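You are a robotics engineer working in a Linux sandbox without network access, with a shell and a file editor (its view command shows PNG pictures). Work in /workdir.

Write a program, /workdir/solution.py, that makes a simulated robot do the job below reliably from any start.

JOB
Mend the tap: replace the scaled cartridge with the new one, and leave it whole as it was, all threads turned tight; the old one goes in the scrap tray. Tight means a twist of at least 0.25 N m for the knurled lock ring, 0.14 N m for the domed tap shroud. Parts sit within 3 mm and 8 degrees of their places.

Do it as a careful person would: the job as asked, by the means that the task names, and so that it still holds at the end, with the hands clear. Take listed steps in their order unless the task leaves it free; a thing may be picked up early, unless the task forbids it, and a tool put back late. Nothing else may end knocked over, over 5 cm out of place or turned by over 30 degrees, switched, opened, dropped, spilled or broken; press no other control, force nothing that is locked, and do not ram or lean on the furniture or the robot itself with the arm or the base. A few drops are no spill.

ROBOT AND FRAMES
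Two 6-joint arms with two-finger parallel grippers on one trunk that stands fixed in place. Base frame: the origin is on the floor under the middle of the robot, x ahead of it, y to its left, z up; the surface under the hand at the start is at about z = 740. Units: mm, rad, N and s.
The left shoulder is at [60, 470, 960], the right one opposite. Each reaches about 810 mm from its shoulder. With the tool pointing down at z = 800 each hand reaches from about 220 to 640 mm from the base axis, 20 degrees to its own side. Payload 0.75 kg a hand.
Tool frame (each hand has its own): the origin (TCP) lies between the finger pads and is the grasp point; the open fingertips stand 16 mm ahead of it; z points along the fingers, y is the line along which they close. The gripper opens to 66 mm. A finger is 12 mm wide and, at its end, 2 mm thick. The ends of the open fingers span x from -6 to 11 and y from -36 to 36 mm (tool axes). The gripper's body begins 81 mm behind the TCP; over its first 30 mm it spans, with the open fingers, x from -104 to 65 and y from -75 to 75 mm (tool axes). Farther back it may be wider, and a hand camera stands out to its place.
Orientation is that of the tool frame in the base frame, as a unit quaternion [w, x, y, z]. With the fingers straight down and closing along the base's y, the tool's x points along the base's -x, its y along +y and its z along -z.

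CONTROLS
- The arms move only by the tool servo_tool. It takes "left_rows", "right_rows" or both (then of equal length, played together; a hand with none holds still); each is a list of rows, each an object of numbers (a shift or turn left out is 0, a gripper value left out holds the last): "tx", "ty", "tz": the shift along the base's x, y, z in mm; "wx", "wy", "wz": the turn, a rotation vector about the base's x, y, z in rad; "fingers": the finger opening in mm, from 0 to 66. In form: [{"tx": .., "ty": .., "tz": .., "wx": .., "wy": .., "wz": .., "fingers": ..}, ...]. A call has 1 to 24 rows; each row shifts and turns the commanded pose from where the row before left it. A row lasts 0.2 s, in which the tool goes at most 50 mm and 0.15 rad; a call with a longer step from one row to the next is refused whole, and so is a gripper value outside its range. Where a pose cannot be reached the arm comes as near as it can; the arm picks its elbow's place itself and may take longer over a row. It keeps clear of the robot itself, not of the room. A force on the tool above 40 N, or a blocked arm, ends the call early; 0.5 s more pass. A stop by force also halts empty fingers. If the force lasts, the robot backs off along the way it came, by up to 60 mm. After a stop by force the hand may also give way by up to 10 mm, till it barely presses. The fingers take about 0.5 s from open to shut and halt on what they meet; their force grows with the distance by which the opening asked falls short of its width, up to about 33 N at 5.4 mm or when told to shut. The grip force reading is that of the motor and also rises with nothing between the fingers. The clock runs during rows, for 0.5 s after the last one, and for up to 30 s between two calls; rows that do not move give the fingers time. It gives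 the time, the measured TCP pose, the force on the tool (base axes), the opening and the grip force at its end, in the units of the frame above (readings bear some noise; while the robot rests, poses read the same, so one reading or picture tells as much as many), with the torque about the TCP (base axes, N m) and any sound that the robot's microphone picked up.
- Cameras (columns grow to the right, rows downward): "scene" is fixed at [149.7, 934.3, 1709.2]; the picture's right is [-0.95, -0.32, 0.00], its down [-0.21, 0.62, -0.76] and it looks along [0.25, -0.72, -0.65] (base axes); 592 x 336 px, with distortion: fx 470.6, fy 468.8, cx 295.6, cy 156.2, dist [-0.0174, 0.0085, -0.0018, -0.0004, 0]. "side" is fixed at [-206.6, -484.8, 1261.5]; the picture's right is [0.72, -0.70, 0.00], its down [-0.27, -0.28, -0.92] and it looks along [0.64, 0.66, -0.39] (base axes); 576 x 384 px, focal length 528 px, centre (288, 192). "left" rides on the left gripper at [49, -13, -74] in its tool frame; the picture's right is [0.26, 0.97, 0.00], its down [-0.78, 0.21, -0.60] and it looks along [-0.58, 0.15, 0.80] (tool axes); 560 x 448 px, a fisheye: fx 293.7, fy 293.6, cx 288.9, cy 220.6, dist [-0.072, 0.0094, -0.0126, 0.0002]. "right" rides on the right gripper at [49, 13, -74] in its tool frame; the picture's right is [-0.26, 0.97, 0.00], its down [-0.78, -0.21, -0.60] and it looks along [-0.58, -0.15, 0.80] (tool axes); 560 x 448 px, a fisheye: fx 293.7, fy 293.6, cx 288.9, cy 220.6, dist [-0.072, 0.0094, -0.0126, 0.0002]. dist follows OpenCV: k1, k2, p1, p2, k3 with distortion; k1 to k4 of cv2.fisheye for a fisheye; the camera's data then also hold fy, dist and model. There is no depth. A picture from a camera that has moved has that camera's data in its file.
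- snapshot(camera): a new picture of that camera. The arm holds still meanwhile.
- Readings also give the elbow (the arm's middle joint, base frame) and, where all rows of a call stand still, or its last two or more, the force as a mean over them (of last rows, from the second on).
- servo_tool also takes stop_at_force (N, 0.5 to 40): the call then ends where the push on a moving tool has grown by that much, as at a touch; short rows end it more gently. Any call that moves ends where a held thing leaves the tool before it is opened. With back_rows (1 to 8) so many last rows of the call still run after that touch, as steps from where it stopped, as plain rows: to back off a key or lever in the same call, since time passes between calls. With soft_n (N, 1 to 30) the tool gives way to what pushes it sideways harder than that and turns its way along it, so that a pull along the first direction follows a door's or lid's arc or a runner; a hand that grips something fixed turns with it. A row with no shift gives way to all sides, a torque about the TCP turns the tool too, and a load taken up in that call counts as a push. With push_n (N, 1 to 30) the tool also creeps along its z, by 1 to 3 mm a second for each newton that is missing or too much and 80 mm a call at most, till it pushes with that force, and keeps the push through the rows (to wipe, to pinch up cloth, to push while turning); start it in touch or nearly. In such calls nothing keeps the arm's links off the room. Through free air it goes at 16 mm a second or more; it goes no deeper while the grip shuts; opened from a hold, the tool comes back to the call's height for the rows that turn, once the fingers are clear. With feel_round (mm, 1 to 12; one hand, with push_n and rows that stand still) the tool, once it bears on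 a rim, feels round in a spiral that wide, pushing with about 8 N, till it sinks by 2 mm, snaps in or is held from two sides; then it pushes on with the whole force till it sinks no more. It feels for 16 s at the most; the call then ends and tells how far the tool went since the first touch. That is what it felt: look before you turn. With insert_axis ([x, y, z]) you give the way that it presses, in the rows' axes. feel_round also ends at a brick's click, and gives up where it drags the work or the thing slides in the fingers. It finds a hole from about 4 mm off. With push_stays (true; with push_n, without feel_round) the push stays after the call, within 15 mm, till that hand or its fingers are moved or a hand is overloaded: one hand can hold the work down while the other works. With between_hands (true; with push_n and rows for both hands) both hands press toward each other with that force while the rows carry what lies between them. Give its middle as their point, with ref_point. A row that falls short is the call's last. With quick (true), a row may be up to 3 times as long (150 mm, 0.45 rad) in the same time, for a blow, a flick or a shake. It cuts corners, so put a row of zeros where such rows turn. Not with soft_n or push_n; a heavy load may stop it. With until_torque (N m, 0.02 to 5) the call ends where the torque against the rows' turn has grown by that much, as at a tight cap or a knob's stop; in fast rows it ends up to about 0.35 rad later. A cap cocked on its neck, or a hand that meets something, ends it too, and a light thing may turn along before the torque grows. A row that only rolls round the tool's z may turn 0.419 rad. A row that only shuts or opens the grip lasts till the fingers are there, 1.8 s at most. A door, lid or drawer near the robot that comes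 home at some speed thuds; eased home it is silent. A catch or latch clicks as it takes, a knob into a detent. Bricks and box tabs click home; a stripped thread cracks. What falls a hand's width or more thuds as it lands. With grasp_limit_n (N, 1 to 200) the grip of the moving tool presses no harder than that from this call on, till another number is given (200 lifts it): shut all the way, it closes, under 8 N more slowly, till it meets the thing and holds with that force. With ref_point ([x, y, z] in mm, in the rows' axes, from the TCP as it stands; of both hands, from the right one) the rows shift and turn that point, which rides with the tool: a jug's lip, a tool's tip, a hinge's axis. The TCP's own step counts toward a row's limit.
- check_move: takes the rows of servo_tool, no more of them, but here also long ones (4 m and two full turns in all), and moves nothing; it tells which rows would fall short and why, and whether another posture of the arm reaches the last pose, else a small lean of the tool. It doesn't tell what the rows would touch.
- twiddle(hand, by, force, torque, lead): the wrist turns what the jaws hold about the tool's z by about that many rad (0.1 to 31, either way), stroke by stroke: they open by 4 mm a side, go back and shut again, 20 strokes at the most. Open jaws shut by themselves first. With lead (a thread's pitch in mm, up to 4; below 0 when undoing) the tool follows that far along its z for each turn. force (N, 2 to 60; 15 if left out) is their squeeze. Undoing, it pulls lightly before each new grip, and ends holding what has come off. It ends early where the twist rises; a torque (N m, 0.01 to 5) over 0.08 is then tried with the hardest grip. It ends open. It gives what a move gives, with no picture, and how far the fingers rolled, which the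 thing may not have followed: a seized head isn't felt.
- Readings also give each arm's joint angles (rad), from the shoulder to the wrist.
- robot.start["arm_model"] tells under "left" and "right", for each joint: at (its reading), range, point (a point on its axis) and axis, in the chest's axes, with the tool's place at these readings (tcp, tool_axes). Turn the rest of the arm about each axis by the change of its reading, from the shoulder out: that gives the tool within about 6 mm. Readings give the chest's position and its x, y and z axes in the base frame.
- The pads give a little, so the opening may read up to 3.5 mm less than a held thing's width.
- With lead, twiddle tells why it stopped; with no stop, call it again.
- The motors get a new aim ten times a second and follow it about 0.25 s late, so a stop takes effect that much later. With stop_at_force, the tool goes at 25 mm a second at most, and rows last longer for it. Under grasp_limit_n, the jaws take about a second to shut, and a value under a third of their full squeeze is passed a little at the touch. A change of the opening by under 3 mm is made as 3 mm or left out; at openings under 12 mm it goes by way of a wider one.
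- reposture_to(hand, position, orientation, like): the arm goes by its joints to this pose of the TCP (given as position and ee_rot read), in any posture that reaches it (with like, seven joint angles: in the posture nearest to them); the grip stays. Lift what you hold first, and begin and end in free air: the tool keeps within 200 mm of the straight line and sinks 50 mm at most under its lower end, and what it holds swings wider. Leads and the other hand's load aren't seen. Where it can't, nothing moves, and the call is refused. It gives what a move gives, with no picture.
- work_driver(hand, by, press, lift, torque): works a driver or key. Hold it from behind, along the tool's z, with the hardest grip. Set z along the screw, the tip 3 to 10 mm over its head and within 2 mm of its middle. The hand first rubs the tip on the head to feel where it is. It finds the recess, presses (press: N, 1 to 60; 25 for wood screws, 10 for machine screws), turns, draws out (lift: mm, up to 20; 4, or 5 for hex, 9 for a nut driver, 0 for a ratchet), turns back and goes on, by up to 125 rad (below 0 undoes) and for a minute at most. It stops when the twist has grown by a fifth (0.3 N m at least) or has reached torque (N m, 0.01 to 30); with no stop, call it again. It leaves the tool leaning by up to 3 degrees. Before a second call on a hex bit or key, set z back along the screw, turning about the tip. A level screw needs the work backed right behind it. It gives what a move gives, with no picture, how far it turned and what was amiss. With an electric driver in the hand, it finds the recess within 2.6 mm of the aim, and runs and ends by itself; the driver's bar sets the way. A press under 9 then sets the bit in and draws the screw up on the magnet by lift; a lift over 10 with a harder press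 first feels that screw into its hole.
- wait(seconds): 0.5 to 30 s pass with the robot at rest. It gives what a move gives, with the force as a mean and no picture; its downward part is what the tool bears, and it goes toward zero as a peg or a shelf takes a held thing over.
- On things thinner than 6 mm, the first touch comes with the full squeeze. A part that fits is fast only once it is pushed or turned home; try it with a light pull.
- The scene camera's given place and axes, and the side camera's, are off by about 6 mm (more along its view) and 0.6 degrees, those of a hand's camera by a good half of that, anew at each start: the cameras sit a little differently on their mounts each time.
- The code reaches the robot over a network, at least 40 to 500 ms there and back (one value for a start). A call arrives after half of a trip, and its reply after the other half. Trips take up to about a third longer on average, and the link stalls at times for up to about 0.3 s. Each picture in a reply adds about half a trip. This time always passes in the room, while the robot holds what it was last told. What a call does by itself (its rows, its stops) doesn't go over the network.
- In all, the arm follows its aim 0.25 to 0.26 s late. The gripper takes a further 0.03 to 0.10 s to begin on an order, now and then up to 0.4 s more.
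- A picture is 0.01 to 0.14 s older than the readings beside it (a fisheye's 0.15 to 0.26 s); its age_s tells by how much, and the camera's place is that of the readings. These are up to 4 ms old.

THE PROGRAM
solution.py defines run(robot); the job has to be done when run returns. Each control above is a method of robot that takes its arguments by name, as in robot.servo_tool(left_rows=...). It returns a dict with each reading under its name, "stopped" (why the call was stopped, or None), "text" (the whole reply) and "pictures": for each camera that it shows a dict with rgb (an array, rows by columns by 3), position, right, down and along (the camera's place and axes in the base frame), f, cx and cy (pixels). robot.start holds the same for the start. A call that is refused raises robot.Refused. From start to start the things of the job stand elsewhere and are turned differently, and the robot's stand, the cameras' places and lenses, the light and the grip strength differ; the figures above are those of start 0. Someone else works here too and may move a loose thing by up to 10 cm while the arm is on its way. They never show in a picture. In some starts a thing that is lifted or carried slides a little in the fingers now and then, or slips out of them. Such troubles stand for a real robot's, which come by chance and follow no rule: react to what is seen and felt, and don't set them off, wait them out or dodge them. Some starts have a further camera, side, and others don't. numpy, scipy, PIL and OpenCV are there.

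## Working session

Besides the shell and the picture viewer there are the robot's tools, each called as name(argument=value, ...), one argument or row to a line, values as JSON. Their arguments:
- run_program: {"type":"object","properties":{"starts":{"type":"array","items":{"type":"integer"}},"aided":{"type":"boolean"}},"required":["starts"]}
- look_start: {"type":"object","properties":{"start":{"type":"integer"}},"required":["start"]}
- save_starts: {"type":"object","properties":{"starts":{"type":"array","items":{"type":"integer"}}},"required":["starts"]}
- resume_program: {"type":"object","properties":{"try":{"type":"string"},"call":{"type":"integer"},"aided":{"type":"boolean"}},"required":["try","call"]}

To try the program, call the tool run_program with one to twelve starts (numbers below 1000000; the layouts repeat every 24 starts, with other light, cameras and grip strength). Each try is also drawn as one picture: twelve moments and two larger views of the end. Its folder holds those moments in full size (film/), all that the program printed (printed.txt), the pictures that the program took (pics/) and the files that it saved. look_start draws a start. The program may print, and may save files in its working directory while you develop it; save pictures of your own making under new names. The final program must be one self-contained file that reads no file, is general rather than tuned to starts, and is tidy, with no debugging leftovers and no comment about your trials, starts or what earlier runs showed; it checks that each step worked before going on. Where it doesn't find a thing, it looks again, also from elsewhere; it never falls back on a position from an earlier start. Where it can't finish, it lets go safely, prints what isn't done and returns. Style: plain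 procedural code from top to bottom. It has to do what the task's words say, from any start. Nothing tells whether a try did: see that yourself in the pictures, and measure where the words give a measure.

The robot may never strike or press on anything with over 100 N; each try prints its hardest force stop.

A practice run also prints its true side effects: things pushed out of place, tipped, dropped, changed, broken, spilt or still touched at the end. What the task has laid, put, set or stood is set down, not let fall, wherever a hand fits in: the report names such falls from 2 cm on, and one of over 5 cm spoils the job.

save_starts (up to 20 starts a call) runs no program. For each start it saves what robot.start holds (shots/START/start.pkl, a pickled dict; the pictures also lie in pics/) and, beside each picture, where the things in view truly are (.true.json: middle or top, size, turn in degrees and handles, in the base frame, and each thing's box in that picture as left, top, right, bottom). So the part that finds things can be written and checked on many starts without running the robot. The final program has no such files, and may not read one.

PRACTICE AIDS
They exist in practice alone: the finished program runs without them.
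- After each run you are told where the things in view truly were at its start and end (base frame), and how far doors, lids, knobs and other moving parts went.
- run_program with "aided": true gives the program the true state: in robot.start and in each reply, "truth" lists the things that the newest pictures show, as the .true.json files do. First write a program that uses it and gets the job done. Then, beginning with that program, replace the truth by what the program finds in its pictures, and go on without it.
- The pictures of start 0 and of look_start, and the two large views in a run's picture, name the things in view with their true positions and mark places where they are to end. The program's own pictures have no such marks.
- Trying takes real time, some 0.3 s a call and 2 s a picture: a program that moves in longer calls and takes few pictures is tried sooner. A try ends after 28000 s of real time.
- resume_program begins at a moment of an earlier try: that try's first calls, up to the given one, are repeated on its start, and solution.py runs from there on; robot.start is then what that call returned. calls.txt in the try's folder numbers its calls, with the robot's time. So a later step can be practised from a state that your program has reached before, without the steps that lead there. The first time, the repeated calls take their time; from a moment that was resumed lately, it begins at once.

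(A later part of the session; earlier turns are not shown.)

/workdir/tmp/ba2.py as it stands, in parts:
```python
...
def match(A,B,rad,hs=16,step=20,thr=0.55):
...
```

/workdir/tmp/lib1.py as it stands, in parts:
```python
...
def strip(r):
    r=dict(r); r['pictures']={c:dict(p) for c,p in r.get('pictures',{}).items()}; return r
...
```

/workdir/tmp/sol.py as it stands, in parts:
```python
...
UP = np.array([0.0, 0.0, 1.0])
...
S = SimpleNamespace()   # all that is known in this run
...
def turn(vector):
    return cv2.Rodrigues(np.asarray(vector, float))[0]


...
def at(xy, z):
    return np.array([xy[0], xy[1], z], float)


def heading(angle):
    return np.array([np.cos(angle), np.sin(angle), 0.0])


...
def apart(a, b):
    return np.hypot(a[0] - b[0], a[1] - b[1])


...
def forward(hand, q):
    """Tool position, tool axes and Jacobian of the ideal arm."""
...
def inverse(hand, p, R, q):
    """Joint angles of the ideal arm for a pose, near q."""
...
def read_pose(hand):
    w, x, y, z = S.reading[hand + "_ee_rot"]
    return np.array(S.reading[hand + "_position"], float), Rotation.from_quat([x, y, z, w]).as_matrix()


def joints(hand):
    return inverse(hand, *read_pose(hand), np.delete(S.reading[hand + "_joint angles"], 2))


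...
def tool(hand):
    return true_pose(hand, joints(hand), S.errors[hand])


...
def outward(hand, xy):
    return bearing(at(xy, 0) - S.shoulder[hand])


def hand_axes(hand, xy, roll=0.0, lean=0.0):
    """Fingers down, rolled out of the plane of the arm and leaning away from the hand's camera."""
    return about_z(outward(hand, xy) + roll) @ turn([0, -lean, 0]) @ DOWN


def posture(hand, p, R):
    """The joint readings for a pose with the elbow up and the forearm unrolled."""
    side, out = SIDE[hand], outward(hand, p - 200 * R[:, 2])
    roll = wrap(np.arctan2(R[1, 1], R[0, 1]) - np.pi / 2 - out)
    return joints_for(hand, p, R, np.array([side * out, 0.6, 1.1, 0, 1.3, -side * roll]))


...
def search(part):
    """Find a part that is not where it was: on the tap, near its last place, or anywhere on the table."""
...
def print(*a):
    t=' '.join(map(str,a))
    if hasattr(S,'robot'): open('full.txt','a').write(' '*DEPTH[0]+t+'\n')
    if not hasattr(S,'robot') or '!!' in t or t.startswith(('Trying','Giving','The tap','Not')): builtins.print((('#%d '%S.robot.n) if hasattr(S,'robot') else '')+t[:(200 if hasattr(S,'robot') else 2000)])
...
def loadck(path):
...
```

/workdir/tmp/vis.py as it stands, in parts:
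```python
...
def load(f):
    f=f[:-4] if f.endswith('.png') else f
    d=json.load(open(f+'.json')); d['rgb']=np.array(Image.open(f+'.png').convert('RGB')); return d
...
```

```bash
cd /workdir && cat > tmp/sk2.py <<'EOF'
import sys,glob,re,pickle,numpy as np
np.set_printoptions(suppress=True,precision=2,linewidth=200)
name=sys.argv[1]
for f in sorted(sum([glob.glob('/workdir/runs/%s_*/full.txt'%r) for r in sys.argv[2:]],[])):
    L=open(f).read().split('\n'); 
    try: log={n:(k,r) for n,_,k,r in pickle.load(open(f.replace('full.txt','log.pkl'),'rb'))}
    except Exception: continue
    for i,l in enumerate(L):
        m=re.match(r'\s*sink\((.*?),.*#(\d+)',l)
        if m and name in m[1]:
            n=int(m[2]); k=n
            while 'left_position' not in log[k][1]: k-=1
            p0=np.array(log[k][1]['left_position']); print(f.split('/')[-2],n,L[i+1].strip()[:30], '|', L[i-1].split('|')[-1] if 'see_load' in L[i-1] else '')
            s=''
            for j in range(n+1,n+10):
                kk,r=log[j]
                if 'left_rows' not in kk or sum(w.get('tz',0) for w in kk['left_rows'])>3: break
                d=np.array(r['left_position'])-p0; s+=' [%.1f %.1f %.1f|%.0f]'%(*d,r['left_ft_force'][2])
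            print('      ',s)
EOF
python3 tmp/sk2.py "new cart" 026 027 028
```

```text
026_start0 358 -> False z-seat 3.6 |  true d [ 4.3  2.6 10.4] tilt 1 dyaw -1
        [-0.4 0.1 -18.3|2] [0.0 0.6 -26.5|19] [-0.2 0.4 -26.9|18] [-1.0 0.4 -27.5|25] [-1.0 0.4 -28.6|20]
026_start0 497 -> False z-seat 27.0 |  true d [-0.  -0.1  0. ] tilt 2 dyaw -0
        [0.0 -0.2 -8.3|13]
026_start0 734 -> False z-seat 4.2 |  true d [ 3.3 -2.5 12.5] tilt 1 dyaw 1
        [1.5 -1.2 -18.9|8] [0.6 -0.4 -28.4|17] [0.7 -0.3 -28.5|14] [0.8 -0.4 -28.7|20] [1.5 0.0 -29.1|23] [1.7 -1.4 -29.4|18] [2.6 -1.3 -30.4|22] [3.0 -1.2 -32.0|25]
026_start0 763 -> True z-seat -0.8 |  true d [-0.2  0.2  0.5] tilt 0 dyaw -0
        [0.7 0.4 -14.9|3] [0.7 0.0 -26.7|13] [0.7 -0.1 -31.7|12] [0.8 0.0 -36.2|16]
026_start19 382 -> True z-seat 0.5 |  true d [0.2 0.2 0.5] tilt 2 dyaw 0
        [-0.6 0.6 -15.6|3] [-0.3 0.1 -30.0|10] [-0.5 0.1 -35.9|10]
026_start22 437 -> False z-seat 38.3 |  true d [-0.9 -0.7  2. ] tilt 3 dyaw 0
        [-0.1 0.0 0.4|-6]
026_start22 519 ~#520 stops so far: 1 | 
        [0.7 -0.5 -20.7|3] [2.0 -1.5 -30.4|14] [2.8 -2.1 -32.9|16] [3.0 -2.2 -35.8|18]
026_start22 687 ~#688 stops so far: 1 | 
        [0.1 -0.2 -19.4|4] [1.6 -1.4 -31.4|15] [2.4 -1.6 -33.5|16] [3.0 -2.0 -35.7|18]
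026_start22 780 ~#781 stops so far: 1 | 
        [-0.7 0.1 -16.6|3] [0.3 -0.7 -26.4|13] [1.2 -0.7 -32.0|10] [1.3 -0.9 -33.2|14]
026_start22 886 ~#887 stops so far: 1 | 
        [-0.4 0.0 -13.1|0] [0.3 -0.2 -26.7|15] [0.9 -0.6 -27.3|16] [0.9 -0.5 -31.0|15]
026_start3 389 -> True z-seat -1.6 |  true d [-1.4 -1.9  4.3] tilt 2 dyaw 2
        [0.0 0.2 -15.1|3] [0.2 0.8 -28.4|14] [0.3 1.0 -28.9|19] [0.8 1.6 -33.1|18]
027_start0 387 -> True z-seat 0.7 |  true d [ 0.1 -0.  -0.9] tilt 0 dyaw 1
        [-0.5 0.0 -13.2|4] [0.1 -0.1 -25.8|13] [-0.2 0.1 -32.8|10] [0.1 -0.5 -33.9|12]
027_start14 367 -> False z-seat 5.0 |  true d [-0.5  0.2  0.1] tilt 0 dyaw 1
        [-0.3 0.0 -12.5|2] [0.0 -0.7 -26.2|13] [0.2 -0.8 -26.3|13] [0.5 -0.9 -26.7|20] [0.9 -1.1 -27.6|16]
027_start14 387 -> True z-seat -0.7 |  true d [-0.1 -0.2  0.5] tilt 1 dyaw -0
        [0.3 0.3 -15.0|0] [1.3 -0.6 -24.7|14] [1.3 -0.7 -24.9|20] [1.4 -1.0 -30.1|16] [1.9 -0.7 -31.2|19]
027_start19 404 -> True z-seat 0.4 |  true d [-0.4 -0.3 -0.5] tilt 0 dyaw 0
        [-0.3 1.1 -17.0|2] [0.8 0.7 -27.6|13] [1.1 0.7 -35.1|12]
027_start22 362 -> True z-seat -0.2 |  true d [-0.2 -0.1 -0.5] tilt 0 dyaw -0
        [0.6 -0.3 -15.6|4] [1.2 -0.1 -25.6|18] [1.4 -0.3 -27.5|18] [1.8 -0.2 -31.1|19]
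028_start51 381 -> True z-seat -0.5 |  true d [ 0.4 -0.4 -0.4] tilt 0 dyaw -0
        [0.3 -0.4 -17.1|3] [0.2 -0.9 -25.8|18] [0.2 -0.8 -27.4|21] [0.3 -0.8 -31.7|20] [0.1 -0.6 -33.1|18]
028_start52 393 -> True z-seat -0.4 |  true d [-0.6 -0.4  0.1] tilt 0 dyaw 0
        [-0.3 0.9 -18.8|-2] [0.8 -0.1 -29.0|12] [0.8 0.0 -34.2|15]
028_start53 360 -> True z-seat 0.5 |  true d [-0.1 -0.1  0.1] tilt 0 dyaw 1
        [0.2 -0.3 -16.5|3] [0.6 0.3 -31.3|10] [0.5 0.1 -34.4|11]
028_start55 392 -> True z-seat 0.2 |  true d [ 0.4 -0.6  0.2] tilt 0 dyaw -1
        [-0.4 -0.2 -17.8|3] [0.3 -0.4 -28.3|14] [-0.1 -0.4 -33.5|16]
028_start56 387 -> True z-seat -0.2 |  true d [ 0.5 -0.6  0.7] tilt 0 dyaw 0
        [-0.4 -0.3 -15.3|3] [0.1 -0.5 -28.4|13] [0.0 -0.3 -32.3|14] [0.5 -0.7 -34.5|13]
028_start57 416 -> True z-seat -0.4 |  true d [-0.2 -0.   0.5] tilt 1 dyaw 1
        [-0.1 -0.2 -19.2|3] [0.7 -0.8 -30.2|15] [0.9 -0.6 -34.0|16] [0.8 -0.6 -37.4|16]
028_start59 366 -> False z-seat 27.4 |  true d [-0.3  0.1  0.2] tilt 0 dyaw -0
        [1.6 0.8 -8.5|10]
028_start59 394 -> True z-seat 2.2 |  true d [-0.4 -0.5 -0.5] tilt 0 dyaw 0
        [-0.1 0.1 -17.7|3] [1.1 -0.7 -25.4|16] [1.3 -0.7 -25.9|22] [1.9 -0.7 -26.8|22] [2.3 -1.1 -27.4|22] [2.1 -1.2 -28.3|21] [1.8 -1.1 -31.1|27] [2.0 -0.9 -32.7|27]
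028_start59 537 -> False z-seat 4.4 |  true d [ 0.5  0.1 -0.8] tilt 1 dyaw -0
        [-0.4 -0.2 -16.6|3] [0.4 -0.3 -24.0|18] [0.2 -0.2 -26.1|22] [1.1 -0.4 -27.5|24] [1.5 -0.2 -28.1|22] [2.3 -0.4 -28.9|23] [2.8 -0.2 -29.7|26] [2.9 -0.1 -30.7|30]
028_start59 555 -> True z-seat -1.0 |  true d [0.3 0.1 0.7] tilt 1 dyaw 1
        [0.5 -0.6 -16.1|5] [0.7 -0.2 -26.2|16] [0.8 -0.3 -26.3|21] [1.0 -0.4 -26.9|25] [1.9 0.2 -27.8|24] [2.0 -0.7 -29.9|19] [2.4 -0.3 -30.6|28] [2.1 -0.1 -36.3|22]
028_start60 408 -> True z-seat -0.5 |  true d [ 0.4 -0.3  0.4] tilt 0 dyaw -0
        [-1.1 0.0 -13.6|4] [-0.2 -0.3 -27.0|13] [0.1 -0.1 -36.2|11]
```

```bash
cd /workdir && python3 tmp/sk2.py "washer" 026 027 028; python3 tmp/sk2.py "shroud" 027 028
```

```text
026_start0 810 -> True z-seat -2.4 |  true d [-0.5 -0.2  1.5] tilt 4
        [0.5 0.3 -11.9|8] [-0.2 0.7 -28.7|9] [-0.1 0.6 -28.7|11]
026_start19 479 -> True z-seat -2.0 |  true d [ 0.1 -0.1  0.9] tilt 14
        [-0.2 0.2 -17.5|3] [0.1 -0.3 -28.9|7] [0.4 -0.4 -30.2|12]
026_start22 1041 ~#1042 stops so far: 1 | 
        [1.0 0.8 -15.9|3] [0.8 0.6 -27.0|4] [1.2 0.3 -27.4|14]
026_start3 438 -> True z-seat 1.5 |  true d [ 0.5 -0.8  0.4] tilt 1
        [0.6 0.1 -15.0|3] [0.1 -0.3 -25.1|11] [0.2 -0.3 -25.3|16]
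027_start0 454 -> True z-seat -0.1 |  true d [-0.1 -0.3  0.3] tilt 1
        [0.3 -0.1 -20.5|2] [0.4 -0.5 -28.6|12] [0.6 -0.4 -28.8|15]
027_start14 458 -> True z-seat -1.4 |  true d [-0.2  0.2 -0. ] tilt 1
        [0.5 0.2 -17.8|4] [1.6 -0.3 -29.6|11] [1.7 -0.3 -29.7|8]
027_start19 460 -> True z-seat -4.5 |  true d [ 0.5 -0.3 -0.2] tilt 1
        [1.3 -0.3 -15.7|4] [1.5 -0.2 -28.0|9] [1.9 -0.3 -30.7|7]
027_start22 431 -> False z-seat 20.7 |  true d [-0.1  0.1  0.7] tilt 1
        [-1.2 1.2 -9.3|-1]
027_start22 447 -> True z-seat -1.0 |  true d [0.1 0.  0.2] tilt 2
        [1.1 0.1 -11.8|3] [0.6 0.4 -27.3|10] [1.0 -0.4 -27.7|16]
028_start51 441 -> True z-seat -0.1 |  true d [ 0.3 -0.4  0. ] tilt 1
        [0.1 0.0 -15.6|2] [0.7 -0.3 -26.0|10] [1.0 -0.4 -26.4|15]
028_start52 451 Trying again: the thrust washe |  true d [ 0.4 -0.1  0.5] tilt 1
        [-0.9 0.4 -11.7|8] [0.5 -0.1 -20.8|13] [1.6 0.7 -28.8|11]
028_start52 522 -> True z-seat -2.4 |  true d [-0.1 -0.   0.1] tilt 1
        [-0.1 -0.1 -14.0|3] [0.1 0.1 -27.5|10] [1.4 -0.2 -29.2|13]
028_start53 422 -> True z-seat -1.0 |  true d [-0.2 -0.2 -0.8] tilt 0
        [-0.3 0.0 -14.2|4] [-0.6 0.2 -25.3|9] [0.1 -0.1 -26.9|13]
028_start55 443 -> True z-seat -0.5 |  true d [ 0.6 -0.4 -0.2] tilt 2
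        [0.1 0.1 -15.5|3] [0.3 0.1 -26.2|11] [0.8 -0.3 -26.4|15]
028_start56 439 -> True z-seat -0.7 |  true d [ 0.1 -0.3  0.2] tilt 1
        [-0.2 0.2 -14.0|3] [-0.1 0.2 -26.8|5] [0.6 -0.7 -27.6|10]
028_start57 525 -> True z-seat -3.5 |  true d [-0.1 -0.4  0.6] tilt 1
        [0.2 -0.4 -12.1|10] [0.3 0.0 -28.1|7] [0.6 -0.3 -29.8|13]
028_start59 621 -> False z-seat 20.5 |  true d [-0.1 -0.1  0.3] tilt 1
        [-1.2 1.4 -5.1|11]
028_start59 635 -> True z-seat -1.1 |  true d [-0.6 -0.   0.4] tilt 3
        [1.2 0.2 -13.5|0] [1.1 -0.1 -26.9|7] [1.2 0.0 -29.6|10]
028_start60 461 -> True z-seat -3.7 |  true d [-0.2 -0.9  0.2] tilt 1
        [1.2 -0.6 -17.6|4] [1.9 -0.8 -29.2|11] [2.7 -1.1 -32.1|14]
027_start0 710 -> True z-seat 3.3 |  true d [ 0.8 -0.7 -0.4] tilt 0
        [-1.1 1.3 -13.7|3] [-1.4 0.6 -32.4|9] [-1.2 0.6 -32.5|14]
027_start14 662 -> True z-seat 2.7 |  true d [ 0.8 -0.2 -0.1] tilt 1
        [0.0 0.5 -18.3|2] [-0.1 0.6 -35.6|10] [0.0 0.6 -35.7|16]
027_start19 639 -> True z-seat 2.8 |  true d [-0.1  0.3  0.3] tilt 0
        [-0.4 1.4 -14.3|2] [-0.3 0.8 -33.2|6] [-0.1 0.8 -33.3|12]
027_start22 655 -> False z-seat 22.1 |  true d [-0.  -0.1 -0.4] tilt 0
        [1.8 0.0 -14.7|5] [2.1 0.6 -16.2|21] [2.1 0.7 -16.6|24]
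027_start22 677 -> True z-seat 2.5 |  true d [ 0.4 -0.4  0.3] tilt 0
        [-0.6 -0.2 -15.3|3] [-0.1 -0.3 -34.0|9] [-0.1 -0.4 -34.0|13]
028_start51 632 -> True z-seat 3.5 |  true d [-0.3  0.  -0.8] tilt 1
        [-1.4 -0.4 -17.9|4] [-0.3 0.7 -34.8|11] [-0.3 0.8 -34.8|16]
028_start52 714 -> True z-seat 2.2 |  true d [-0.1 -0.9  0.4] tilt 0
        [-1.5 0.8 -17.3|3] [-1.2 0.2 -33.7|11] [-1.1 0.2 -33.8|16]
028_start53 621 -> True z-seat 3.3 |  true d [ 0.5 -0.   0. ] tilt 1
        [0.3 0.0 -15.6|4] [-0.1 0.3 -34.1|7] [0.1 0.3 -34.2|14]
028_start55 646 -> True z-seat 3.0 |  true d [ 0.4 -0.4 -0.1] tilt 1
        [-0.8 0.7 -13.7|3] [-0.2 -0.1 -33.6|6] [0.0 -0.1 -33.7|14]
028_start56 686 -> True z-seat 1.7 |  true d [-0.2 -0.3  0.1] tilt 0
        [0.2 -0.4 -15.8|3] [-0.1 0.1 -33.7|11] [0.2 0.1 -34.6|12]
028_start57 768 -> True z-seat 2.3 |  true d [ 0.2 -0.1 -0. ] tilt 0
        [0.0 -0.7 -15.5|3] [0.1 -0.2 -34.9|9] [0.2 -0.2 -35.1|14]
028_start59 840 -> True z-seat 3.1 |  true d [-0.4 -0.4  0.2] tilt 0
        [-0.3 0.3 -17.0|2] [-0.8 0.4 -34.9|10] [-0.8 0.4 -35.1|15]
028_start60 759 -> True z-seat 2.5 |  true d [-0.3 -0.   0.6] tilt 0
        [-0.4 -0.1 -12.9|4] [-0.4 0.2 -33.2|8] [-0.3 0.1 -33.3|16]
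```

```bash
cd /workdir/tmp && cat off.py | head -60 && cat > k1.py <<'EOF'
import sys,pickle,numpy as np
from sol import *
import sol
for run in sys.argv[1:]:
    loadck('/workdir/runs/%s/ck_s0.pkl'%run)
    L=pickle.load(open('/workdir/runs/%s/log.pkl'%run,'rb'))
    h='left'; cp=None; rows=[]
    for n,name,k,r in L:
        if name!='servo_tool': continue
        S.reading=r
        if cp is None:
            cp,cR=read_pose(h); q0=joints(h); first=True
            continue
        for w in k.get('left_rows',[]):
            cp=cp+[w.get(x,0) for x in('tx','ty','tz')]; cR=turn([w.get(x,0) for x in('wx','wy','wz')])@cR
        if r['stopped'] and 'left_rows' in k: cp,cR=read_pose(h); continue
        q=joints(h); qc=inverse(h,cp,cR,q); J=forward(h,q)[2].copy(); J[:3]/=1000
        tau=J.T@np.r_[r['left_ft_force'],r['left_moment']]
        rad=306*np.sin(q[1]+0.196)+300*np.sin(q[1]+q[2])
        rows.append(np.r_[qc-q,tau,rad,n])
    A=np.array(rows); out=''
    for j in range(6):
        X=np.c_[A[:,j],np.ones(len(A)),A[:,12]-450]; y=A[:,6+j]; w=np.ones(len(A))
        for _ in range(8):
            c=np.linalg.lstsq(X*w[:,None],y*w,rcond=None)[0]; e=y-X@c; s=1.5*np.median(abs(e)); w=1/np.sqrt(1+(e/2/s)**2)
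        out+=' | K%d %.0f off %.1f,%.3f s %.2f rng %.1f'%(j,-c[0],-c[1]/c[0]*1000,-c[2]/c[0]*1000,s,np.percentile(abs(y),75))
    print(run,out)
EOF
python3 k1.py 028_start59 028_start51 028_start57 028_start60 027_start22
```

```text
# offline helpers on top of the solution library
import sys,pickle,glob,json
sys.path.insert(0,'/workdir/tmp')
exec(open('/workdir/tmp/sol.py').read())
from PIL import Image,ImageDraw
from vis import tile
def loadviews(run):
    return [fat(v) for v in pickle.load(open('/workdir/runs/%s/views.pkl'%run,'rb'))]
def u8(a,g=1.0): return np.clip(a*g,0,255).astype(np.uint8)
def top(v,c,z,half,res,cubic=True):
    g=np.arange(-half,half+1e-6,res); X,Y=np.meshgrid(-g,-g,indexing='ij')
    uv=project(v,np.dstack([X+c[0],Y+c[1],np.full(X.shape,z)])).astype(np.float32)
    return cv2.remap(v.rgb,uv[...,0],uv[...,1],cv2.INTER_CUBIC)
def side(v,c,z0,z1,half,res):
    # vertical plane through c facing the camera
    d=at(c,0)-at(v.p,0); d/=np.linalg.norm(d); r=np.cross(d,UP)
    U,Z=np.meshgrid(np.arange(-half,half+1e-6,res),np.arange(z1,z0-1e-6,-res))
    uv=project(v,at(c,0)+U[...,None]*r+Z[...,None]*UP).astype(np.float32)
    return cv2.remap(v.rgb,uv[...,0],uv[...,1],cv2.INTER_CUBIC)
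def label(im,t):
    im=np.ascontiguousarray(im); cv2.putText(im,str(t),(3,14),cv2.FONT_HERSHEY_SIMPLEX,0.45,(255,255,0),1,cv2.LINE_AA); return im
def raw(run): return pickle.load(open('/workdir/runs/%s/views.pkl'%run,'rb'))
def byname(n): return [p for p in PARTS if p.name in n or n in p.name][0]
def overlay(v,part,p,R,size=300,half=None,draw=True):
    c=project(v,p+R[:,2]*part.height/2); d=np.linalg.norm(v.p-p-R[:,2]*part.height/2)
    half=half or 293*1.5*max(part.radius,part.height/2)/d+6; k=size/2/half
    M=np.float32([[k,0,size/2-k*c[0]],[0,k,size/2-k*c[1]]]); im=cv2.warpAffine(u8(v.rgb),M,(size,size),flags=cv2.INTER_CUBIC)
    if draw:
        for u in project(v,p+outline(part,(v.p-p)@R)[0]@R.T): cv2.circle(im,tuple(np.int32((k*(u-c)+size/2)*16)),14,(255,0,255),-1,cv2.LINE_AA,4)
    return im
028_start59  | K0 10 off 2.7,-0.016 s 0.32 rng 0.4 | K1 41 off -4.6,-0.087 s 1.69 rng 2.0 | K2 13 off 16.4,0.124 s 2.64 rng 3.0 | K3 0 off 3.4,0.150 s 0.14 rng 0.2 | K4 2 off 2.5,0.779 s 1.24 rng 1.8 | K5 1 off -10.6,0.078 s 0.12 rng 0.1
028_start51  | K0 6 off -1.1,0.030 s 0.30 rng 0.4 | K1 37 off -11.6,-0.107 s 1.81 rng 2.0 | K2 31 off 23.4,0.151 s 2.82 rng 3.2 | K3 0 off 110.1,-0.038 s 0.15 rng 0.2 | K4 -3 off -60.8,-0.553 s 1.45 rng 1.9 | K5 2 off -8.8,0.088 s 0.11 rng 0.1
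028_start57  | K0 15 off 6.8,-0.034 s 0.30 rng 0.4 | K1 26 off -5.9,-0.070 s 1.47 rng 1.8 | K2 18 off 17.7,0.142 s 2.45 rng 2.8 | K3 -0 off -37.4,0.187 s 0.15 rng 0.2 | K4 3 off -13.1,0.465 s 1.32 rng 1.8 | K5 1 off 9.5,-0.046 s 0.10 rng 0.1
028_start60  | K0 14 off 1.0,-0.042 s 0.29 rng 0.4 | K1 37 off -4.2,-0.087 s 1.67 rng 1.9 | K2 16 off 21.8,0.140 s 2.59 rng 3.0 | K3 -0 off -2.0,0.179 s 0.16 rng 0.2 | K4 4 off -1.6,0.309 s 1.19 rng 1.7 | K5 3 off 8.0,-0.074 s 0.12 rng 0.1
027_start22  | K0 19 off 1.9,-0.035 s 0.32 rng 0.4 | K1 14 off 6.5,-0.103 s 2.47 rng 2.5 | K2 13 off 19.8,0.107 s 3.50 rng 3.8 | K3 1 off 5.9,-0.201 s 0.14 rng 0.2 | K4 -4 off -28.1,-0.251 s 2.35 rng 2.9 | K5 4 off 4.3,-0.062 s 0.10 rng 0.1
```

```bash
cd /workdir/tmp && cat > k2.py <<'EOF'
from sol import *
loadck('/workdir/runs/028_start59/ck_s0.pkl')
K=np.array([43,265,227,10.4,37,10.4])
for xy in ((470,135),(520,135),(380,300)):
  for z in (880,925,760):
    p=at(xy,z); R=hand_axes('left',xy,0.7); q=posture('left',p,R); J=forward('left',q)[2].copy(); J[:3]/=1000
    dq=np.linalg.solve(J,[0,0,-0.025,0,0,0]); W=np.linalg.solve(J.T,K*dq); o=heading(outward('left',xy)); t=np.cross(UP,o)
    dq2=J.T@[0,0,-20,0,0,0]/K; d=J@dq2
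    C=J@np.diag(1/K)@J.T; F3=np.linalg.solve(C[:3,:3],[0,0,-0.025])
    print(xy,z,'dq',dq*1000,'F rad %.1f z %.1f Mt %.2f'%(W[:3]@o,W[2],W[3:]@t),'| pure 20N: dq',dq2*1000,'rad %.1f z %.1f rot %.3f'%(d[:3]@o*1000,d[2]*1000,d[3:]@t))
EOF
python3 k2.py
```

```text
(470, 135) 880 dq [  0.    24.52  41.43   0.85 -65.84  -3.81] F rad -49.5 z -28.4 Mt -12.22 | pure 20N: dq [  0.    39.55  25.35 -20.49  -1.94   0.  ] rad -9.6 z -28.3 rot 0.063
(470, 135) 925 dq [ -0.    12.92  61.05   0.42 -73.85  -4.18] F rad -101.2 z -43.7 Mt -22.77 | pure 20N: dq [  0.    39.54  25.94 -21.35  -1.92   0.  ] rad -7.0 z -28.6 rot 0.064
(470, 135) 760 dq [ -0.    46.99   0.71   1.47 -47.62  -3.09] F rad 34.4 z -26.8 Mt 5.20 | pure 20N: dq [  0.    39.6   22.72 -16.78  -1.97   0.  ] rad -15.4 z -26.8 rot 0.060
(520, 135) 880 dq [  0.    12.04  60.75   0.26 -72.68  -4.09] F rad -151.2 z -42.9 Mt -32.69 | pure 20N: dq [  0.    42.57  26.03 -21.45  -1.94   0.  ] rad -8.8 z -32.0 rot 0.067
(520, 135) 925 dq [  0.   -13.1  108.37  -0.46 -95.11  -5.36] F rad -413.6 z -121.8 Mt -85.58 | pure 20N: dq [  0.    42.57  26.05 -21.43  -1.92  -0.  ] rad -5.7 z -32.0 rot 0.067
(520, 135) 760 dq [  0.    43.54   0.95   0.88 -44.42  -2.66] F rad 44.4 z -23.0 Mt 7.29 | pure 20N: dq [  0.    42.61  24.48 -19.2   -1.99   0.  ] rad -15.5 z -31.1 rot 0.065
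(380, 300) 880 dq [  0.    46.16  33.55   2.87 -79.58  -5.35] F rad -0.0 z -42.2 Mt -2.79 | pure 20N: dq [  0.    26.88  21.74 -15.35  -2.09   0.  ] rad -9.7 z -15.1 rot 0.047
(380, 300) 925 dq [  0.    35.21  45.46   2.03 -80.54  -4.97] F rad -15.9 z -41.5 Mt -6.00 | pure 20N: dq [  0.    26.87  23.59 -17.84  -2.08   0.  ] rad -8.3 z -16.1 rot 0.048
(380, 300) 760 dq [  0.    69.3    0.26   5.49 -69.44  -6.86] F rad 31.1 z -58.1 Mt 3.85 | pure 20N: dq [ 0.   26.91 15.17 -8.02 -2.1  -0.  ] rad -11.7 z -12.2 rot 0.040
```

```bash
cd /workdir && cat > tmp/sk3.py <<'EOF'
import sys,glob,re,pickle,numpy as np
np.set_printoptions(suppress=True,precision=2,linewidth=200)
fn,name=sys.argv[1:3]
for f in sorted(sum([glob.glob('/workdir/runs/%s_*/full.txt'%r) for r in sys.argv[3:]],[])):
    L=open(f).read().split('\n'); 
    try: log={n:(k,r) for n,_,k,r in pickle.load(open(f.replace('full.txt','log.pkl'),'rb'))}
    except Exception: continue
    for i,l in enumerate(L):
        m=re.match(r'\s*%s\((.*?)[,)].*#(\d+)'%fn,l)
        if m and name in m[1]:
            n=int(m[2]); k=n
            e=[int(x[1]) for x in (re.search(r'\) #(\d+)',y) for y in L[i+1:]) if x]; e=min(e[0] if e else n+30,n+30)
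            while 'left_position' not in log[k][1]: k-=1
            p0=np.array(log[k][1]['left_position']); s=''
            for j in range(n+1,e+1):
                kk,r=log[j]
                if 'left_rows' not in kk: continue
                d=np.array(r['left_position'])-p0
                if fn=='draw_off' or r['left_ft_force'][2]>4.5 or 'snap' in r['text']: s+=' [%.1f %.1f %.1f|%.0f%s]'%(*d,r['left_ft_force'][2],'*' if 'heard' in r['text'] else '')
            print(f.split('/')[-2],n,'grip',log[k][1]['left_gripper_force'],s)
EOF
python3 tmp/sk3.py draw_off cartridge 027 028; python3 tmp/sk3.py draw_off lever 027 028; python3 tmp/sk3.py press_home lever 027 028;  python3 tmp/sk3.py press_home cart 027 028
```

```text
027_start0 275 grip 33.2  [-1.0 0.6 3.3|-16] [-0.8 0.6 13.0|-13] [0.6 -1.5 41.7|-4] [-0.3 -0.6 45.0|-6]
027_start14 268 grip 32.9  [-0.6 0.3 2.1|-12] [-1.2 0.2 8.3|-18] [1.8 1.7 32.5|-1] [-1.8 3.3 61.2|1] [-1.1 2.9 54.4|2]
027_start14 375 grip 33.3  [-1.9 1.5 1.3|-14] [-0.3 0.8 25.7|-4] [-2.6 1.6 55.4|0] [-1.7 2.6 57.7|1] [-3.5 3.5 37.8|-4] [-3.5 3.5 38.1|-3] [-1.0 1.4 34.5|1] [-0.5 1.3 33.7|2] [-2.0 1.4 27.6|0] [-2.0 1.4 27.6|-0]
027_start19 274 grip 32.6  [-0.7 0.2 2.6|-16] [-1.2 -0.1 8.8|-18] [-0.2 -1.1 35.8|-5] [-0.3 -0.1 44.5|-5]
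027_start22 268 grip 32.8  [-0.4 0.2 13.2|-10] [0.9 -1.6 38.2|-3] [0.4 -1.1 47.8|-1]
028_start51 270 grip 32.9  [-0.7 0.6 2.5|-17] [-0.8 0.9 8.7|-20] [1.7 -1.4 37.7|-5] [1.2 -0.7 46.8|-6]
028_start52 262 grip 32.7  [-0.6 0.4 5.0|-17] [-1.1 0.8 9.8|-20] [0.6 -1.1 36.8|-5] [2.3 0.0 46.8|-5]
028_start53 261 grip 32.8  [-0.8 0.5 5.3|-13] [-0.4 -0.4 23.4|-6] [-0.7 0.0 51.7|-5] [-0.8 -0.3 51.7|1]
028_start55 259 grip 32.8  [-0.8 0.6 1.8|-17] [-0.8 0.7 6.7|-21] [1.7 -1.0 36.5|-4] [-0.2 -0.7 45.7|-7]
028_start56 283 grip 32.8  [-1.0 0.0 3.2|-19] [-1.0 0.1 12.8|-13] [1.0 -0.1 41.0|-6] [0.9 0.8 46.3|-5]
028_start57 259 grip 31.0  [-0.6 0.0 4.6|-13] [-0.9 -0.1 14.7|-13] [1.5 -0.3 43.1|-6] [1.0 0.3 46.2|-1]
028_start59 257 grip 32.9  [-0.4 0.2 1.8|-19] [-1.1 0.2 9.6|-21] [0.1 -1.5 38.5|-6] [0.3 0.6 45.0|-5]
028_start59 367 grip 32.8  [-0.1 -2.5 12.9|-6] [-0.1 -2.1 18.8|-6] [0.3 -1.6 18.6|0] [-1.9 0.5 11.8|-0] [-2.4 1.0 13.0|-5] [0.1 0.8 17.6|-2] [-0.5 -0.3 16.5|0] [-0.5 -0.3 16.5|0] [-1.9 1.1 5.6|3] [-1.4 0.7 7.0|-4] [-0.3 0.0 7.1|-0] [0.0 -0.2 7.0|2] [-1.1 -1.2 6.9|1] [-0.1 0.3 6.6|1] [-3.4 1.2 6.9|-2] [-1.7 0.0 7.0|-2] [1.2 -0.3 6.8|-1] [0.2 -1.1 7.0|-0] [-1.9 0.7 7.2|-1] [-1.8 0.7 7.2|-1] [-1.3 0.0 7.0|-1] [-1.2 0.0 7.1|-1] [0.3 0.7 7.3|0] [-0.3 1.4 7.2|-2] [-0.8 0.1 7.4|-2]
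028_start59 449 grip 32.7  [-1.8 0.4 3.8|-15] [-2.5 0.4 11.0|-16] [0.9 -1.8 37.7|-6] [0.6 -1.6 38.4|0]
028_start59 545 grip 32.9  [-1.1 -0.1 0.8|-12] [-2.8 0.6 6.9|-18] [-1.6 -0.8 34.1|-6] [-2.0 -0.5 40.6|-6] [-3.9 -0.8 39.5|1] [-3.9 -0.7 39.6|-0] [-1.3 -0.4 29.0|-3] [-1.1 -0.4 28.9|-2]
028_start60 306 grip 32.7  [-0.8 0.8 5.0|-16] [-1.3 0.7 11.5|-15] [1.0 -1.3 40.4|-7] [0.5 -1.1 46.7|-6]
027_start0 68 grip 32.8  [0.0 0.1 11.4|-6*] [0.2 -0.6 30.0|-6] [0.3 -0.6 27.5|-0]
027_start14 59 grip 33.1  [0.6 0.0 3.6|-4*] [-0.8 -0.9 20.9|0] [-0.5 0.3 26.9|1]
027_start19 63 grip 33.0  [-0.4 0.2 11.1|-6*] [0.0 1.3 29.1|-6] [-0.7 -1.3 28.6|-2]
027_start22 59 grip 32.9  [-0.3 -0.1 5.3|-6*] [1.5 -0.1 30.0|1] [-0.4 0.8 29.6|-0]
028_start51 66 grip 32.7  [0.0 0.2 11.8|-6*] [-0.3 0.4 27.9|-6] [-0.5 0.3 25.7|0]
028_start52 61 grip 32.9  [0.9 -0.5 13.4|-5*] [-0.2 1.2 32.0|-6] [0.0 0.2 31.7|-2]
028_start53 62 grip 32.5  [-0.7 0.4 11.3|-7*] [-1.1 0.7 30.2|-6] [-0.8 -0.2 30.6|-0]
028_start55 62 grip 32.8  [-0.5 0.4 10.4|-7*] [-1.3 0.8 26.8|-7] [-0.4 0.6 27.0|-2]
028_start56 59 grip 33.6  [0.1 -0.1 10.6|-6*] [3.2 0.2 30.9|-3] [2.6 1.7 29.2|-2]
028_start57 59 grip 30.7  [1.4 -1.1 15.4|-4*] [1.4 -0.8 33.5|-6] [1.2 0.0 31.6|-0]
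028_start59 71 grip 33.4  [-0.3 0.4 11.4|-7*] [-0.5 0.7 29.4|-6] [-0.2 0.4 29.4|1]
028_start60 68 grip 32.9  [-0.3 0.5 8.8|-6*] [0.3 0.0 25.9|-6] [0.5 -0.1 27.0|-4]
027_start0 829 grip 0.0  [-3.4 -0.9 -17.6|14] [-3.6 -1.1 -17.8|17] [-3.6 0.4 -18.8|21*]
027_start14 776 grip 0.1  [-2.1 -4.5 -19.2|6] [-2.2 -4.6 -20.3|14*] [-2.5 -4.5 -20.2|9]
027_start19 747 grip 0.0  [-1.3 1.8 -20.9|9] [-1.1 1.5 -21.1|15] [-1.1 0.9 -21.2|18] [-1.8 1.7 -21.9|20*]
027_start22 805 grip 0.0  [1.1 -0.2 -21.0|12] [1.1 -0.3 -21.0|20] [1.4 0.7 -22.0|22*] [1.1 0.7 -21.8|7] [-1.6 0.4 19.6|5]
028_start51 748 grip 0.2  [-3.7 -0.7 -18.9|7] [-3.3 -0.2 -19.1|13] [-3.6 -0.2 -19.9|16] [-3.1 0.2 -20.4|21*]
028_start52 815 grip 0.2  [-0.9 0.1 -19.0|6] [-0.9 -0.1 -19.1|10] [-1.3 -0.7 -19.8|13] [-1.3 0.1 -20.4|17*]
028_start53 740 grip 0.0  [1.9 -0.8 -18.0|10] [1.9 -1.1 -17.9|5] [2.1 -1.3 -18.1|17] [2.1 -0.6 -19.0|19*]
028_start55 768 grip 0.1  [-1.0 -0.6 -19.2|13] [-1.0 -0.8 -19.4|17] [-0.8 -1.3 -19.5|20] [-0.5 0.7 -20.1|21*]
028_start56 867 grip 0.1  [1.0 -1.0 -21.7|8] [0.7 -1.1 -21.6|18] [0.3 -1.5 -22.9|20*]
028_start57 880 grip 0.0  [-3.4 2.0 -24.8|5] [-3.2 1.8 -25.0|11] [-3.5 1.9 -26.1|17*]
028_start59 955 grip 0.0  [0.8 -2.1 -21.0|7] [0.7 -2.1 -21.2|14] [0.6 -2.0 -21.2|12] [0.6 -2.2 -21.4|16] [0.4 -1.6 -22.1|22*]
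028_start60 892 grip 0.1  [0.6 0.3 -20.3|7] [0.6 0.0 -20.5|12] [0.6 0.0 -20.6|17] [0.2 0.4 -21.3|17*]
027_start0 394 grip 0.0  [2.6 -1.0 -20.2|5] [2.9 -1.1 -20.3|11] [2.9 -0.9 -20.3|19] [3.0 -0.9 -20.3|19] [3.0 -0.9 -20.3|26]
027_start14 397 grip 0.0  [-1.6 4.3 -18.0|14] [-1.5 4.3 -18.0|10] [-1.5 4.4 -18.0|14] [-1.4 4.4 -18.1|24] [-1.4 4.4 -18.1|22] [-1.9 4.8 -17.9|5]
027_start19 410 grip 0.0  [0.1 2.7 -20.9|7] [0.2 2.7 -20.9|12] [0.2 2.8 -21.0|17] [0.2 2.9 -21.0|22] [0.3 3.0 -21.0|25] [0.4 3.0 -21.1|30]
027_start22 372 grip 0.1  [-1.4 3.6 -3.4|5] [-1.5 4.2 -17.0|8] [-1.3 4.3 -17.2|20] [-1.4 4.2 -17.2|22] [-1.3 4.2 -17.2|28] [-1.3 4.1 -17.2|24] [-1.0 3.5 -16.7|6]
028_start51 391 grip 0.2  [1.5 -2.7 -19.3|11] [1.4 -2.6 -19.3|18] [1.4 -2.5 -19.3|17] [1.4 -2.5 -19.3|23] [1.3 -2.4 -19.4|30]
028_start52 399 grip 0.2  [-1.8 2.0 -19.5|12] [-1.8 1.9 -19.6|15] [-1.7 1.8 -19.7|19] [-1.7 1.8 -19.7|23] [-1.7 1.9 -19.7|24] [-1.7 1.7 -19.7|32]
028_start53 366 grip 0.0  [3.0 1.9 -17.9|10] [2.9 2.0 -18.0|14] [3.8 2.1 -18.0|16] [4.5 2.2 -17.9|22] [4.6 2.3 -17.9|20] [4.7 2.4 -18.1|29]
028_start55 398 grip 0.0  [3.7 0.8 -16.8|11] [3.6 0.9 -16.7|15] [3.6 1.0 -16.7|17] [3.6 1.0 -16.7|23] [3.6 1.0 -16.7|22] [3.7 1.0 -16.7|30]
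028_start56 394 grip 0.0  [6.4 -0.9 -21.1|8] [6.6 -1.0 -21.0|17] [6.5 -0.9 -21.0|21] [6.5 -0.9 -21.0|25] [6.6 -0.8 -21.1|30]
028_start57 423 grip 0.0  [1.6 -1.6 -20.4|11] [1.6 -1.7 -20.4|16] [1.6 -1.6 -20.5|20] [1.5 -1.5 -20.5|23] [1.6 -1.5 -20.5|23]
028_start59 405 grip 0.0  [1.9 0.4 -14.1|8] [2.1 0.2 -14.2|14] [2.2 0.0 -14.4|18] [2.3 -0.2 -14.6|21] [2.2 -0.6 -14.7|22] [2.1 -0.7 -14.9|28]
028_start59 566 grip 0.0  [-5.9 1.9 -20.2|12] [-5.9 1.9 -20.2|17] [-5.9 1.8 -20.2|19] [-6.0 1.6 -20.3|25] [-6.1 1.5 -20.3|27] [-6.2 1.5 -20.4|29]
028_start60 414 grip 0.1  [3.5 3.2 -21.6|6] [3.8 3.0 -21.7|10] [3.8 3.1 -21.7|14] [3.8 3.1 -21.7|20] [4.0 3.1 -21.7|20] [4.3 3.1 -21.2|24]
```

```bash
cd /workdir/tmp && cat > k3.py <<'EOF'
import sys,pickle,numpy as np
from sol import *
for run in sys.argv[1:]:
    loadck('/workdir/runs/%s/ck_s0.pkl'%run)
    L=pickle.load(open('/workdir/runs/%s/log.pkl'%run,'rb'))
    h='left'; cp=None; rows=[]
    for n,name,k,r in L:
        if name!='servo_tool': continue
        S.reading=r
        if cp is None:
            cp,cR=read_pose(h); continue
        for w in k.get('left_rows',[]):
            cp=cp+[w.get(x,0) for x in('tx','ty','tz')]; cR=turn([w.get(x,0) for x in('wx','wy','wz')])@cR
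        if r['stopped'] and 'left_rows' in k: cp,cR=read_pose(h)
        q=joints(h); qc=inverse(h,cp,cR,q)
        rad=306*np.sin(q[1]+0.196)+300*np.sin(q[1]+q[2])
        p=tool(h)[0]
        rows.append(np.r_[n,q*1000,(qc-q)*1000+[0,0.07*(rad-200),0,0,14,0],p[2],apart(p,S.axis),len(k.get('left_rows',[]))])
    A=np.array(rows)
    if len(sys.argv)==2:
        for a,b in zip(A,A[1:]):
            if 335<b[0]<396 or 595<b[0]<636: print(int(b[0]),'z %.1f'%b[13],int(b[15]),'dq',(b[1:6]-a[1:6]).round(1),'lag',b[7:12].round(1))
EOF
python3 k3.py 028_start59
```

```text
336 z 794.1 2 dq [  1.3  -0.9  16.9  -1.7 -26.1] lag [ 10.2  14.4   8.7 -19.8  -6.9]
337 z 793.6 2 dq [-2.4  0.9  0.6  7.4  0.8] lag [ 12.6  13.5   8.1 -27.3  -7.8]
338 z 900.0 7 dq [  -4.  -176.7 -100.3   -0.8  272.9] lag [ 12.3 -10.4   6.3 -21.8 -13.1]
339 z 933.9 12 dq [-252.7  269.7 -574.4   -0.9  305.6] lag [ 2.2 20.5 -6.6 -7.5 10.3]
340 z 925.6 2 dq [ -0.5   1.3  25.4   0.5 -31.1] lag [15.1 23.2  6.6 -9.2 10.6]
341 z 920.4 2 dq [  0.6   0.7  15.9   0.9 -14.8] lag [ 16.5  26.8   0.2 -11.7  13.8]
342 z 920.1 1 dq [ 0.4 -0.3  1.5  0.  -1.2] lag [ 16.1  27.   -1.3 -11.8  15. ]
344 z 911.0 2 dq [  1.4   3.7  24.2  -8.9 -17.1] lag [16.4 29.  -5.4 -7.8 14.8]
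345 z 912.1 2 dq [-0.2  2.  -7.3  6.2  5.3] lag [ 15.1  22.  -10.2 -11.   11.1]
346 z 912.1 2 dq [ 0.1  0.3 -0.5  0.   0.2] lag [ 13.8  19.  -16.2 -12.7  11.6]
347 z 915.5 2 dq [ 0.7 -0.8 -9.8 -2.   0.5] lag [ 12.3  18.1 -13.  -12.7  11.8]
348 z 915.6 2 dq [ 0.3 -0.6  0.6 -0.7 -2. ] lag [ 11.7  17.2 -11.8 -13.6  18.8]
349 z 915.6 2 dq [-0.7  0.5 -1.  -5.3  9.1] lag [ 12.3  15.6  -9.3 -10.1  13. ]
350 z 917.7 2 dq [ 0.6 -1.6 -4.  -1.5  1.8] lag [11.5 16.4 -4.5 -4.8  7.6]
351 z 913.3 2 dq [ -0.3   0.2  14.2   7.2 -23.7] lag [11.8 15.3 -2.8 -7.6 19.9]
352 z 913.3 2 dq [ 0.9  1.6 -2.8 -1.9 12.7] lag [10.7 13.2 -1.3 -6.8 12.8]
353 z 913.3 2 dq [ 0.1  1.  -1.8  0.4 -3.6] lag [10.8 12.2 -1.2 -9.1 13.4]
354 z 913.0 2 dq [ 0.5 -1.9  4.5 -0.3  1.9] lag [ 10.5  14.5  -7.4 -10.4  16.4]
355 z 913.0 1 dq [ 0.1 -0.3  0.6  0.  -0.3] lag [ 10.3  14.8  -8.  -10.4  16.7]
357 z 913.0 2 dq [ 0.7  0.5 -1.  -0.2 -6.6] lag [  9.7  14.   -7.1 -12.3  16.5]
358 z 913.1 2 dq [-0.9 -0.7  1.  -5.6  1.8] lag [ 11.   14.6  -8.2 -10.5  18.8]
359 z 913.1 2 dq [ 1.2  0.4 -0.7 -2.1  5.5] lag [ 9.9 13.8 -7.1 -4.8 14.2]
360 z 913.4 2 dq [-0.6 -1.4  1.4  8.2 -1.2] lag [ 10.9  15.1  -8.6 -11.   12.5]
361 z 913.5 2 dq [ 0.2  0.8 -1.8 -0.   1. ] lag [ 10.7  13.9  -6.5 -14.6   8.8]
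362 z 913.5 2 dq [ -0.4   1.   -1.8  -7.3 -11.3] lag [ 11.2  12.8  -5.  -11.3  17.8]
363 z 913.6 2 dq [ 0.5  0.1 -0.4 -1.1 17.9] lag [10.7 13.  -5.3 -7.3  8.6]
364 z 913.7 2 dq [  0.7   0.   -0.6  -1.  -12.1] lag [10.1 13.1 -5.3 -3.6 14.6]
365 z 913.7 2 dq [ 0.  -1.2  2.1  6.8  5. ] lag [10.4 14.4 -8.  -8.1 14.2]
366 z 915.1 2 dq [ 0.3  0.4 -5.4 -0.8  3.2] lag [ 10.2  13.8  -2.5 -10.6   6.1]
367 z 906.6 9 dq [ -4.5   3.6  22.4   4.2 -31.7] lag [ 6.3 39.2  6.9 -7.3 -0.4]
368 z 919.5 7 dq [  2.9  -0.6 -42.3   2.3  43.7] lag [ 14.3  -3.8  -9.1 -10.5  14.3]
369 z 925.4 2 dq [  0.5  -0.9 -18.3  -3.1  22.6] lag [  2.8  -6.8  -6.  -10.1  10.8]
370 z 925.2 2 dq [ -1.7  -6.2  11.7   1.4 -12.4] lag [ 1.6 -3.  10.2 -8.5  8.8]
371 z 918.4 2 dq [ -0.4  -2.   26.4  -0.5 -15.5] lag [  3.6   2.6  -5.4 -12.8  19.1]
372 z 919.6 2 dq [-0.1  0.2 -4.3 -0.3  8.6] lag [  4.7   4.1 -12.1 -13.8  17.5]
373 z 924.3 2 dq [  0.3  -0.1 -15.6  -7.6   7.7] lag [ 5.1  5.6 -1.5 -7.1  9.8]
374 z 923.1 2 dq [-0.4 -1.4  6.4  7.4 -8.1] lag [ 6.2  7.9  8.2 -9.6 10.9]
375 z 923.1 1 dq [0. 0. 0. 0. 0.] lag [ 6.2  7.9  8.2 -9.6 10.9]
377 z 912.2 4 dq [ -0.2   6.2  25.6  -0.7 -21.9] lag [ 6.7 27.7 -6.6 -8.8 17.5]
378 z 913.6 2 dq [ -0.2   3.7 -11.3   0.6   9.6] lag [ 7.1 19.3 -4.7 -7.3  9. ]
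379 z 913.7 2 dq [ 0.2 -1.6  2.5 -1.1 -9.1] lag [ 6.9 18.9 -6.1 -5.1 14. ]
380 z 913.6 2 dq [-0.1  1.6 -2.5  0.   0.8] lag [ 7.  15.4 -2.1 -3.5 14.8]
381 z 913.4 2 dq [ 0.1  0.4 -0.1  7.1  1.4] lag [ 7.  14.1 -1.5 -9.3 16.2]
382 z 913.2 2 dq [-1.4 -2.5  5.2 -5.2 -5. ] lag [ 8.5 16.1 -6.6 -8.4 22.8]
383 z 913.4 2 dq [ 0.6  1.4 -3.1  4.8 19.3] lag [ 7.6 13.6 -1.6 -8.7  5.1]
384 z 913.5 2 dq [ -0.1  -0.4   0.2   0.  -10.5] lag [  7.6  13.7  -1.7 -12.    3.7]
385 z 913.5 2 dq [  0.5   0.7  -1.1  -8.9 -11.4] lag [ 7.  12.7 -0.5 -5.5 11.8]
386 z 913.6 2 dq [-0.  -1.8  2.7  6.4 -1.3] lag [ 7.1 14.3 -3.2 -7.8 20.3]
387 z 913.7 2 dq [-0.6 -1.1  1.5  0.7 12.3] lag [  7.8  15.   -4.  -10.5  14.2]
388 z 913.7 1 dq [-0.1  0.3 -0.6 -0.   0.3] lag [  7.9  14.6  -3.3 -10.4  13.9]
390 z 913.6 2 dq [ 0.7  1.6 -2.2 -0.5 -1.8] lag [  6.7  12.6  -0.7 -10.9  11.7]
391 z 913.7 2 dq [-0.1  0.3 -0.8 -0.   0.6] lag [  6.9  12.4  -0.  -13.4   9.9]
392 z 913.9 2 dq [-0.5 -0.5 -0.1 -6.  -3.6] lag [ 7.4 13.  -0.3 -9.7 12.4]
393 z 913.9 2 dq [ 0.7 -0.9  1.9 -2.9  2.3] lag [ 6.6 13.7 -2.3 -3.4 13.7]
394 z 914.0 2 dq [-0.8  2.3 -4.4  8.9  2.9] lag [ 7.6 11.1  2.4 -7.6  5.6]
395 z 896.2 8 dq [  0.7  12.3  37.6  -1.4 -49.2] lag [13.  24.9  2.7 -9.7 10.8]
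596 z 846.3 21 dq [-431.2 -297.8  982.7   -5.7 -673.3] lag [ 1.1 36.  -2.  -6.1  2.4]
597 z 779.5 5 dq [   0.5  147.    33.5    2.8 -179.9] lag [  0.   38.1 -10.6  -4.9   3.5]
598 z 779.1 2 dq [-2.2  0.6  0.9 10.4 -8.3] lag [  2.2  37.5 -11.5 -15.3  11.8]
599 z 778.8 1 dq [-0.3  0.9 -0.7  0.3  1.8] lag [  2.5  36.6 -10.8 -15.6  10. ]
601 z 772.0 2 dq [  0.9  16.8   0.5  -2.9 -25.1] lag [ 11.3  39.5 -28.5 -12.9  13.3]
602 z 758.9 4 dq [  0.4  35.3  -5.9  -0.6 -27.2] lag [ 11.5  36.3 -26.5 -17.3  15.7]
603 z 757.3 2 dq [ -0.4  -0.2   8.4  -3.5 -14. ] lag [ 10.3  33.4 -11.1 -16.3  14.1]
604 z 757.1 2 dq [ 1.2  0.8 -0.5  1.   5.7] lag [  7.9  30.  -13.2 -14.9  13.5]
605 z 756.5 2 dq [-0.   1.2  0.6 -2.3  2.4] lag [  7.9  28.7 -13.7 -12.6  11.1]
606 z 862.9 7 dq [  -1.7 -228.5  -61.7   -8.4  285.4] lag [  1.3  11.  -12.9  -7.    3. ]
607 z 945.0 13 dq [ 425.4  366.4 -915.    11.8  549.1] lag [ 9.3 23.3 -4.1  1.3  7.5]
608 z 935.1 2 dq [  4.4 -11.8  54.2  -7.1 -39.3] lag [10.1 -9.5 21.9  4.4 -1.5]
609 z 930.7 2 dq [  0.8  -8.6  29.9  -0.8 -28.5] lag [10.1 -2.6 10.1  8.   9.9]
610 z 930.7 1 dq [ 0.2 -0.7  1.3  0.  -0.6] lag [ 9.9 -1.9  8.8  8.  10.5]
612 z 905.7 6 dq [  1.3  23.5  42.2  13.3 -47.6] lag [-6.  30.8  3.6  6.2  8.7]
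613 z 904.0 2 dq [ -4.1   1.9   2.2   0.6 -12.2] lag [-6.1 24.2  2.7  2.6  9.1]
614 z 903.8 2 dq [-0.7 -1.2  2.9 -7.2 -0.9] lag [-3.9 22.4 -7.5  6.2 14.5]
615 z 904.3 2 dq [-0.2  0.5 -2.7  7.2  1.3] lag [-2.8 19.5 -9.8  2.5 14.3]
616 z 904.5 2 dq [-0.1  0.2 -1.  -0.   0.8] lag [-2.1 18.  -6.1  0.4  6. ]
617 z 904.6 2 dq [ -0.5  -0.4   0.3  -7.6 -11.9] lag [-1.2 17.5 -4.9  6.  14.5]
618 z 904.3 2 dq [-0.1 -1.8  4.2  7.  -0.2] lag [-0.8 18.5 -7.8  4.2 21.1]
619 z 904.3 2 dq [ 0.5  1.1 -2.  -1.8  5. ] lag [-1.4 16.4 -3.5  6.2 18.8]
620 z 904.3 1 dq [-0.  -0.6  1.1  0.  -0.5] lag [-1.4 17.  -4.6  6.2 19.3]
622 z 899.2 8 dq [-1.1  1.9 14.   1.  -8.9] lag [-6.5 52.2 -2.8  9.4 12. ]
623 z 910.2 7 dq [ -0.4   2.6 -41.5  -0.2  54.4] lag [ -4.6  33.2 -19.2   9.4  17.9]
624 z 935.3 5 dq [ -0.8 -13.5 -60.1   0.1  67.9] lag [ -2.8   3.4 -13.6   9.   18.1]
625 z 930.3 2 dq [  0.2   7.6   3.    7.3 -13.9] lag [ 5.4 28.   1.8  4.6 15.7]
626 z 930.0 1 dq [-0.4 -0.7  2.3 -0.  -1.5] lag [ 5.8 28.7 -0.5  4.6 17.2]
628 z 906.0 6 dq [-15.6  82.6 -66.6  40.9  54.8] lag [ -7.2  31.7 -19.    6.9  19. ]
629 z 906.0 2 dq [-0.4  0.8 -2.  -0.6 -6. ] lag [ -5.3  26.3 -14.1   1.3  19.8]
630 z 906.0 2 dq [-0.8 -0.1 -0.  -5.7 -0.4] lag [ -3.4  23.4 -12.6   4.5  25.3]
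631 z 906.2 2 dq [-0.2 -0.5  1.  -0.2 15.2] lag [ -2.8  21.8 -12.4   8.7  15.6]
632 z 906.5 2 dq [ 0.4  1.8 -4.5  6.9 -8.1] lag [-2.8 18.5 -7.1  6.3 15.8]
633 z 906.5 2 dq [-0.1 -0.5  1.1 -0.7  2.7] lag [-2.4 18.4 -8.9  3.9 19.6]
634 z 906.5 1 dq [-0.  -0.7  1.3 -0.  -0.6] lag [ -2.3  19.1 -10.2   3.9  20.2]
```

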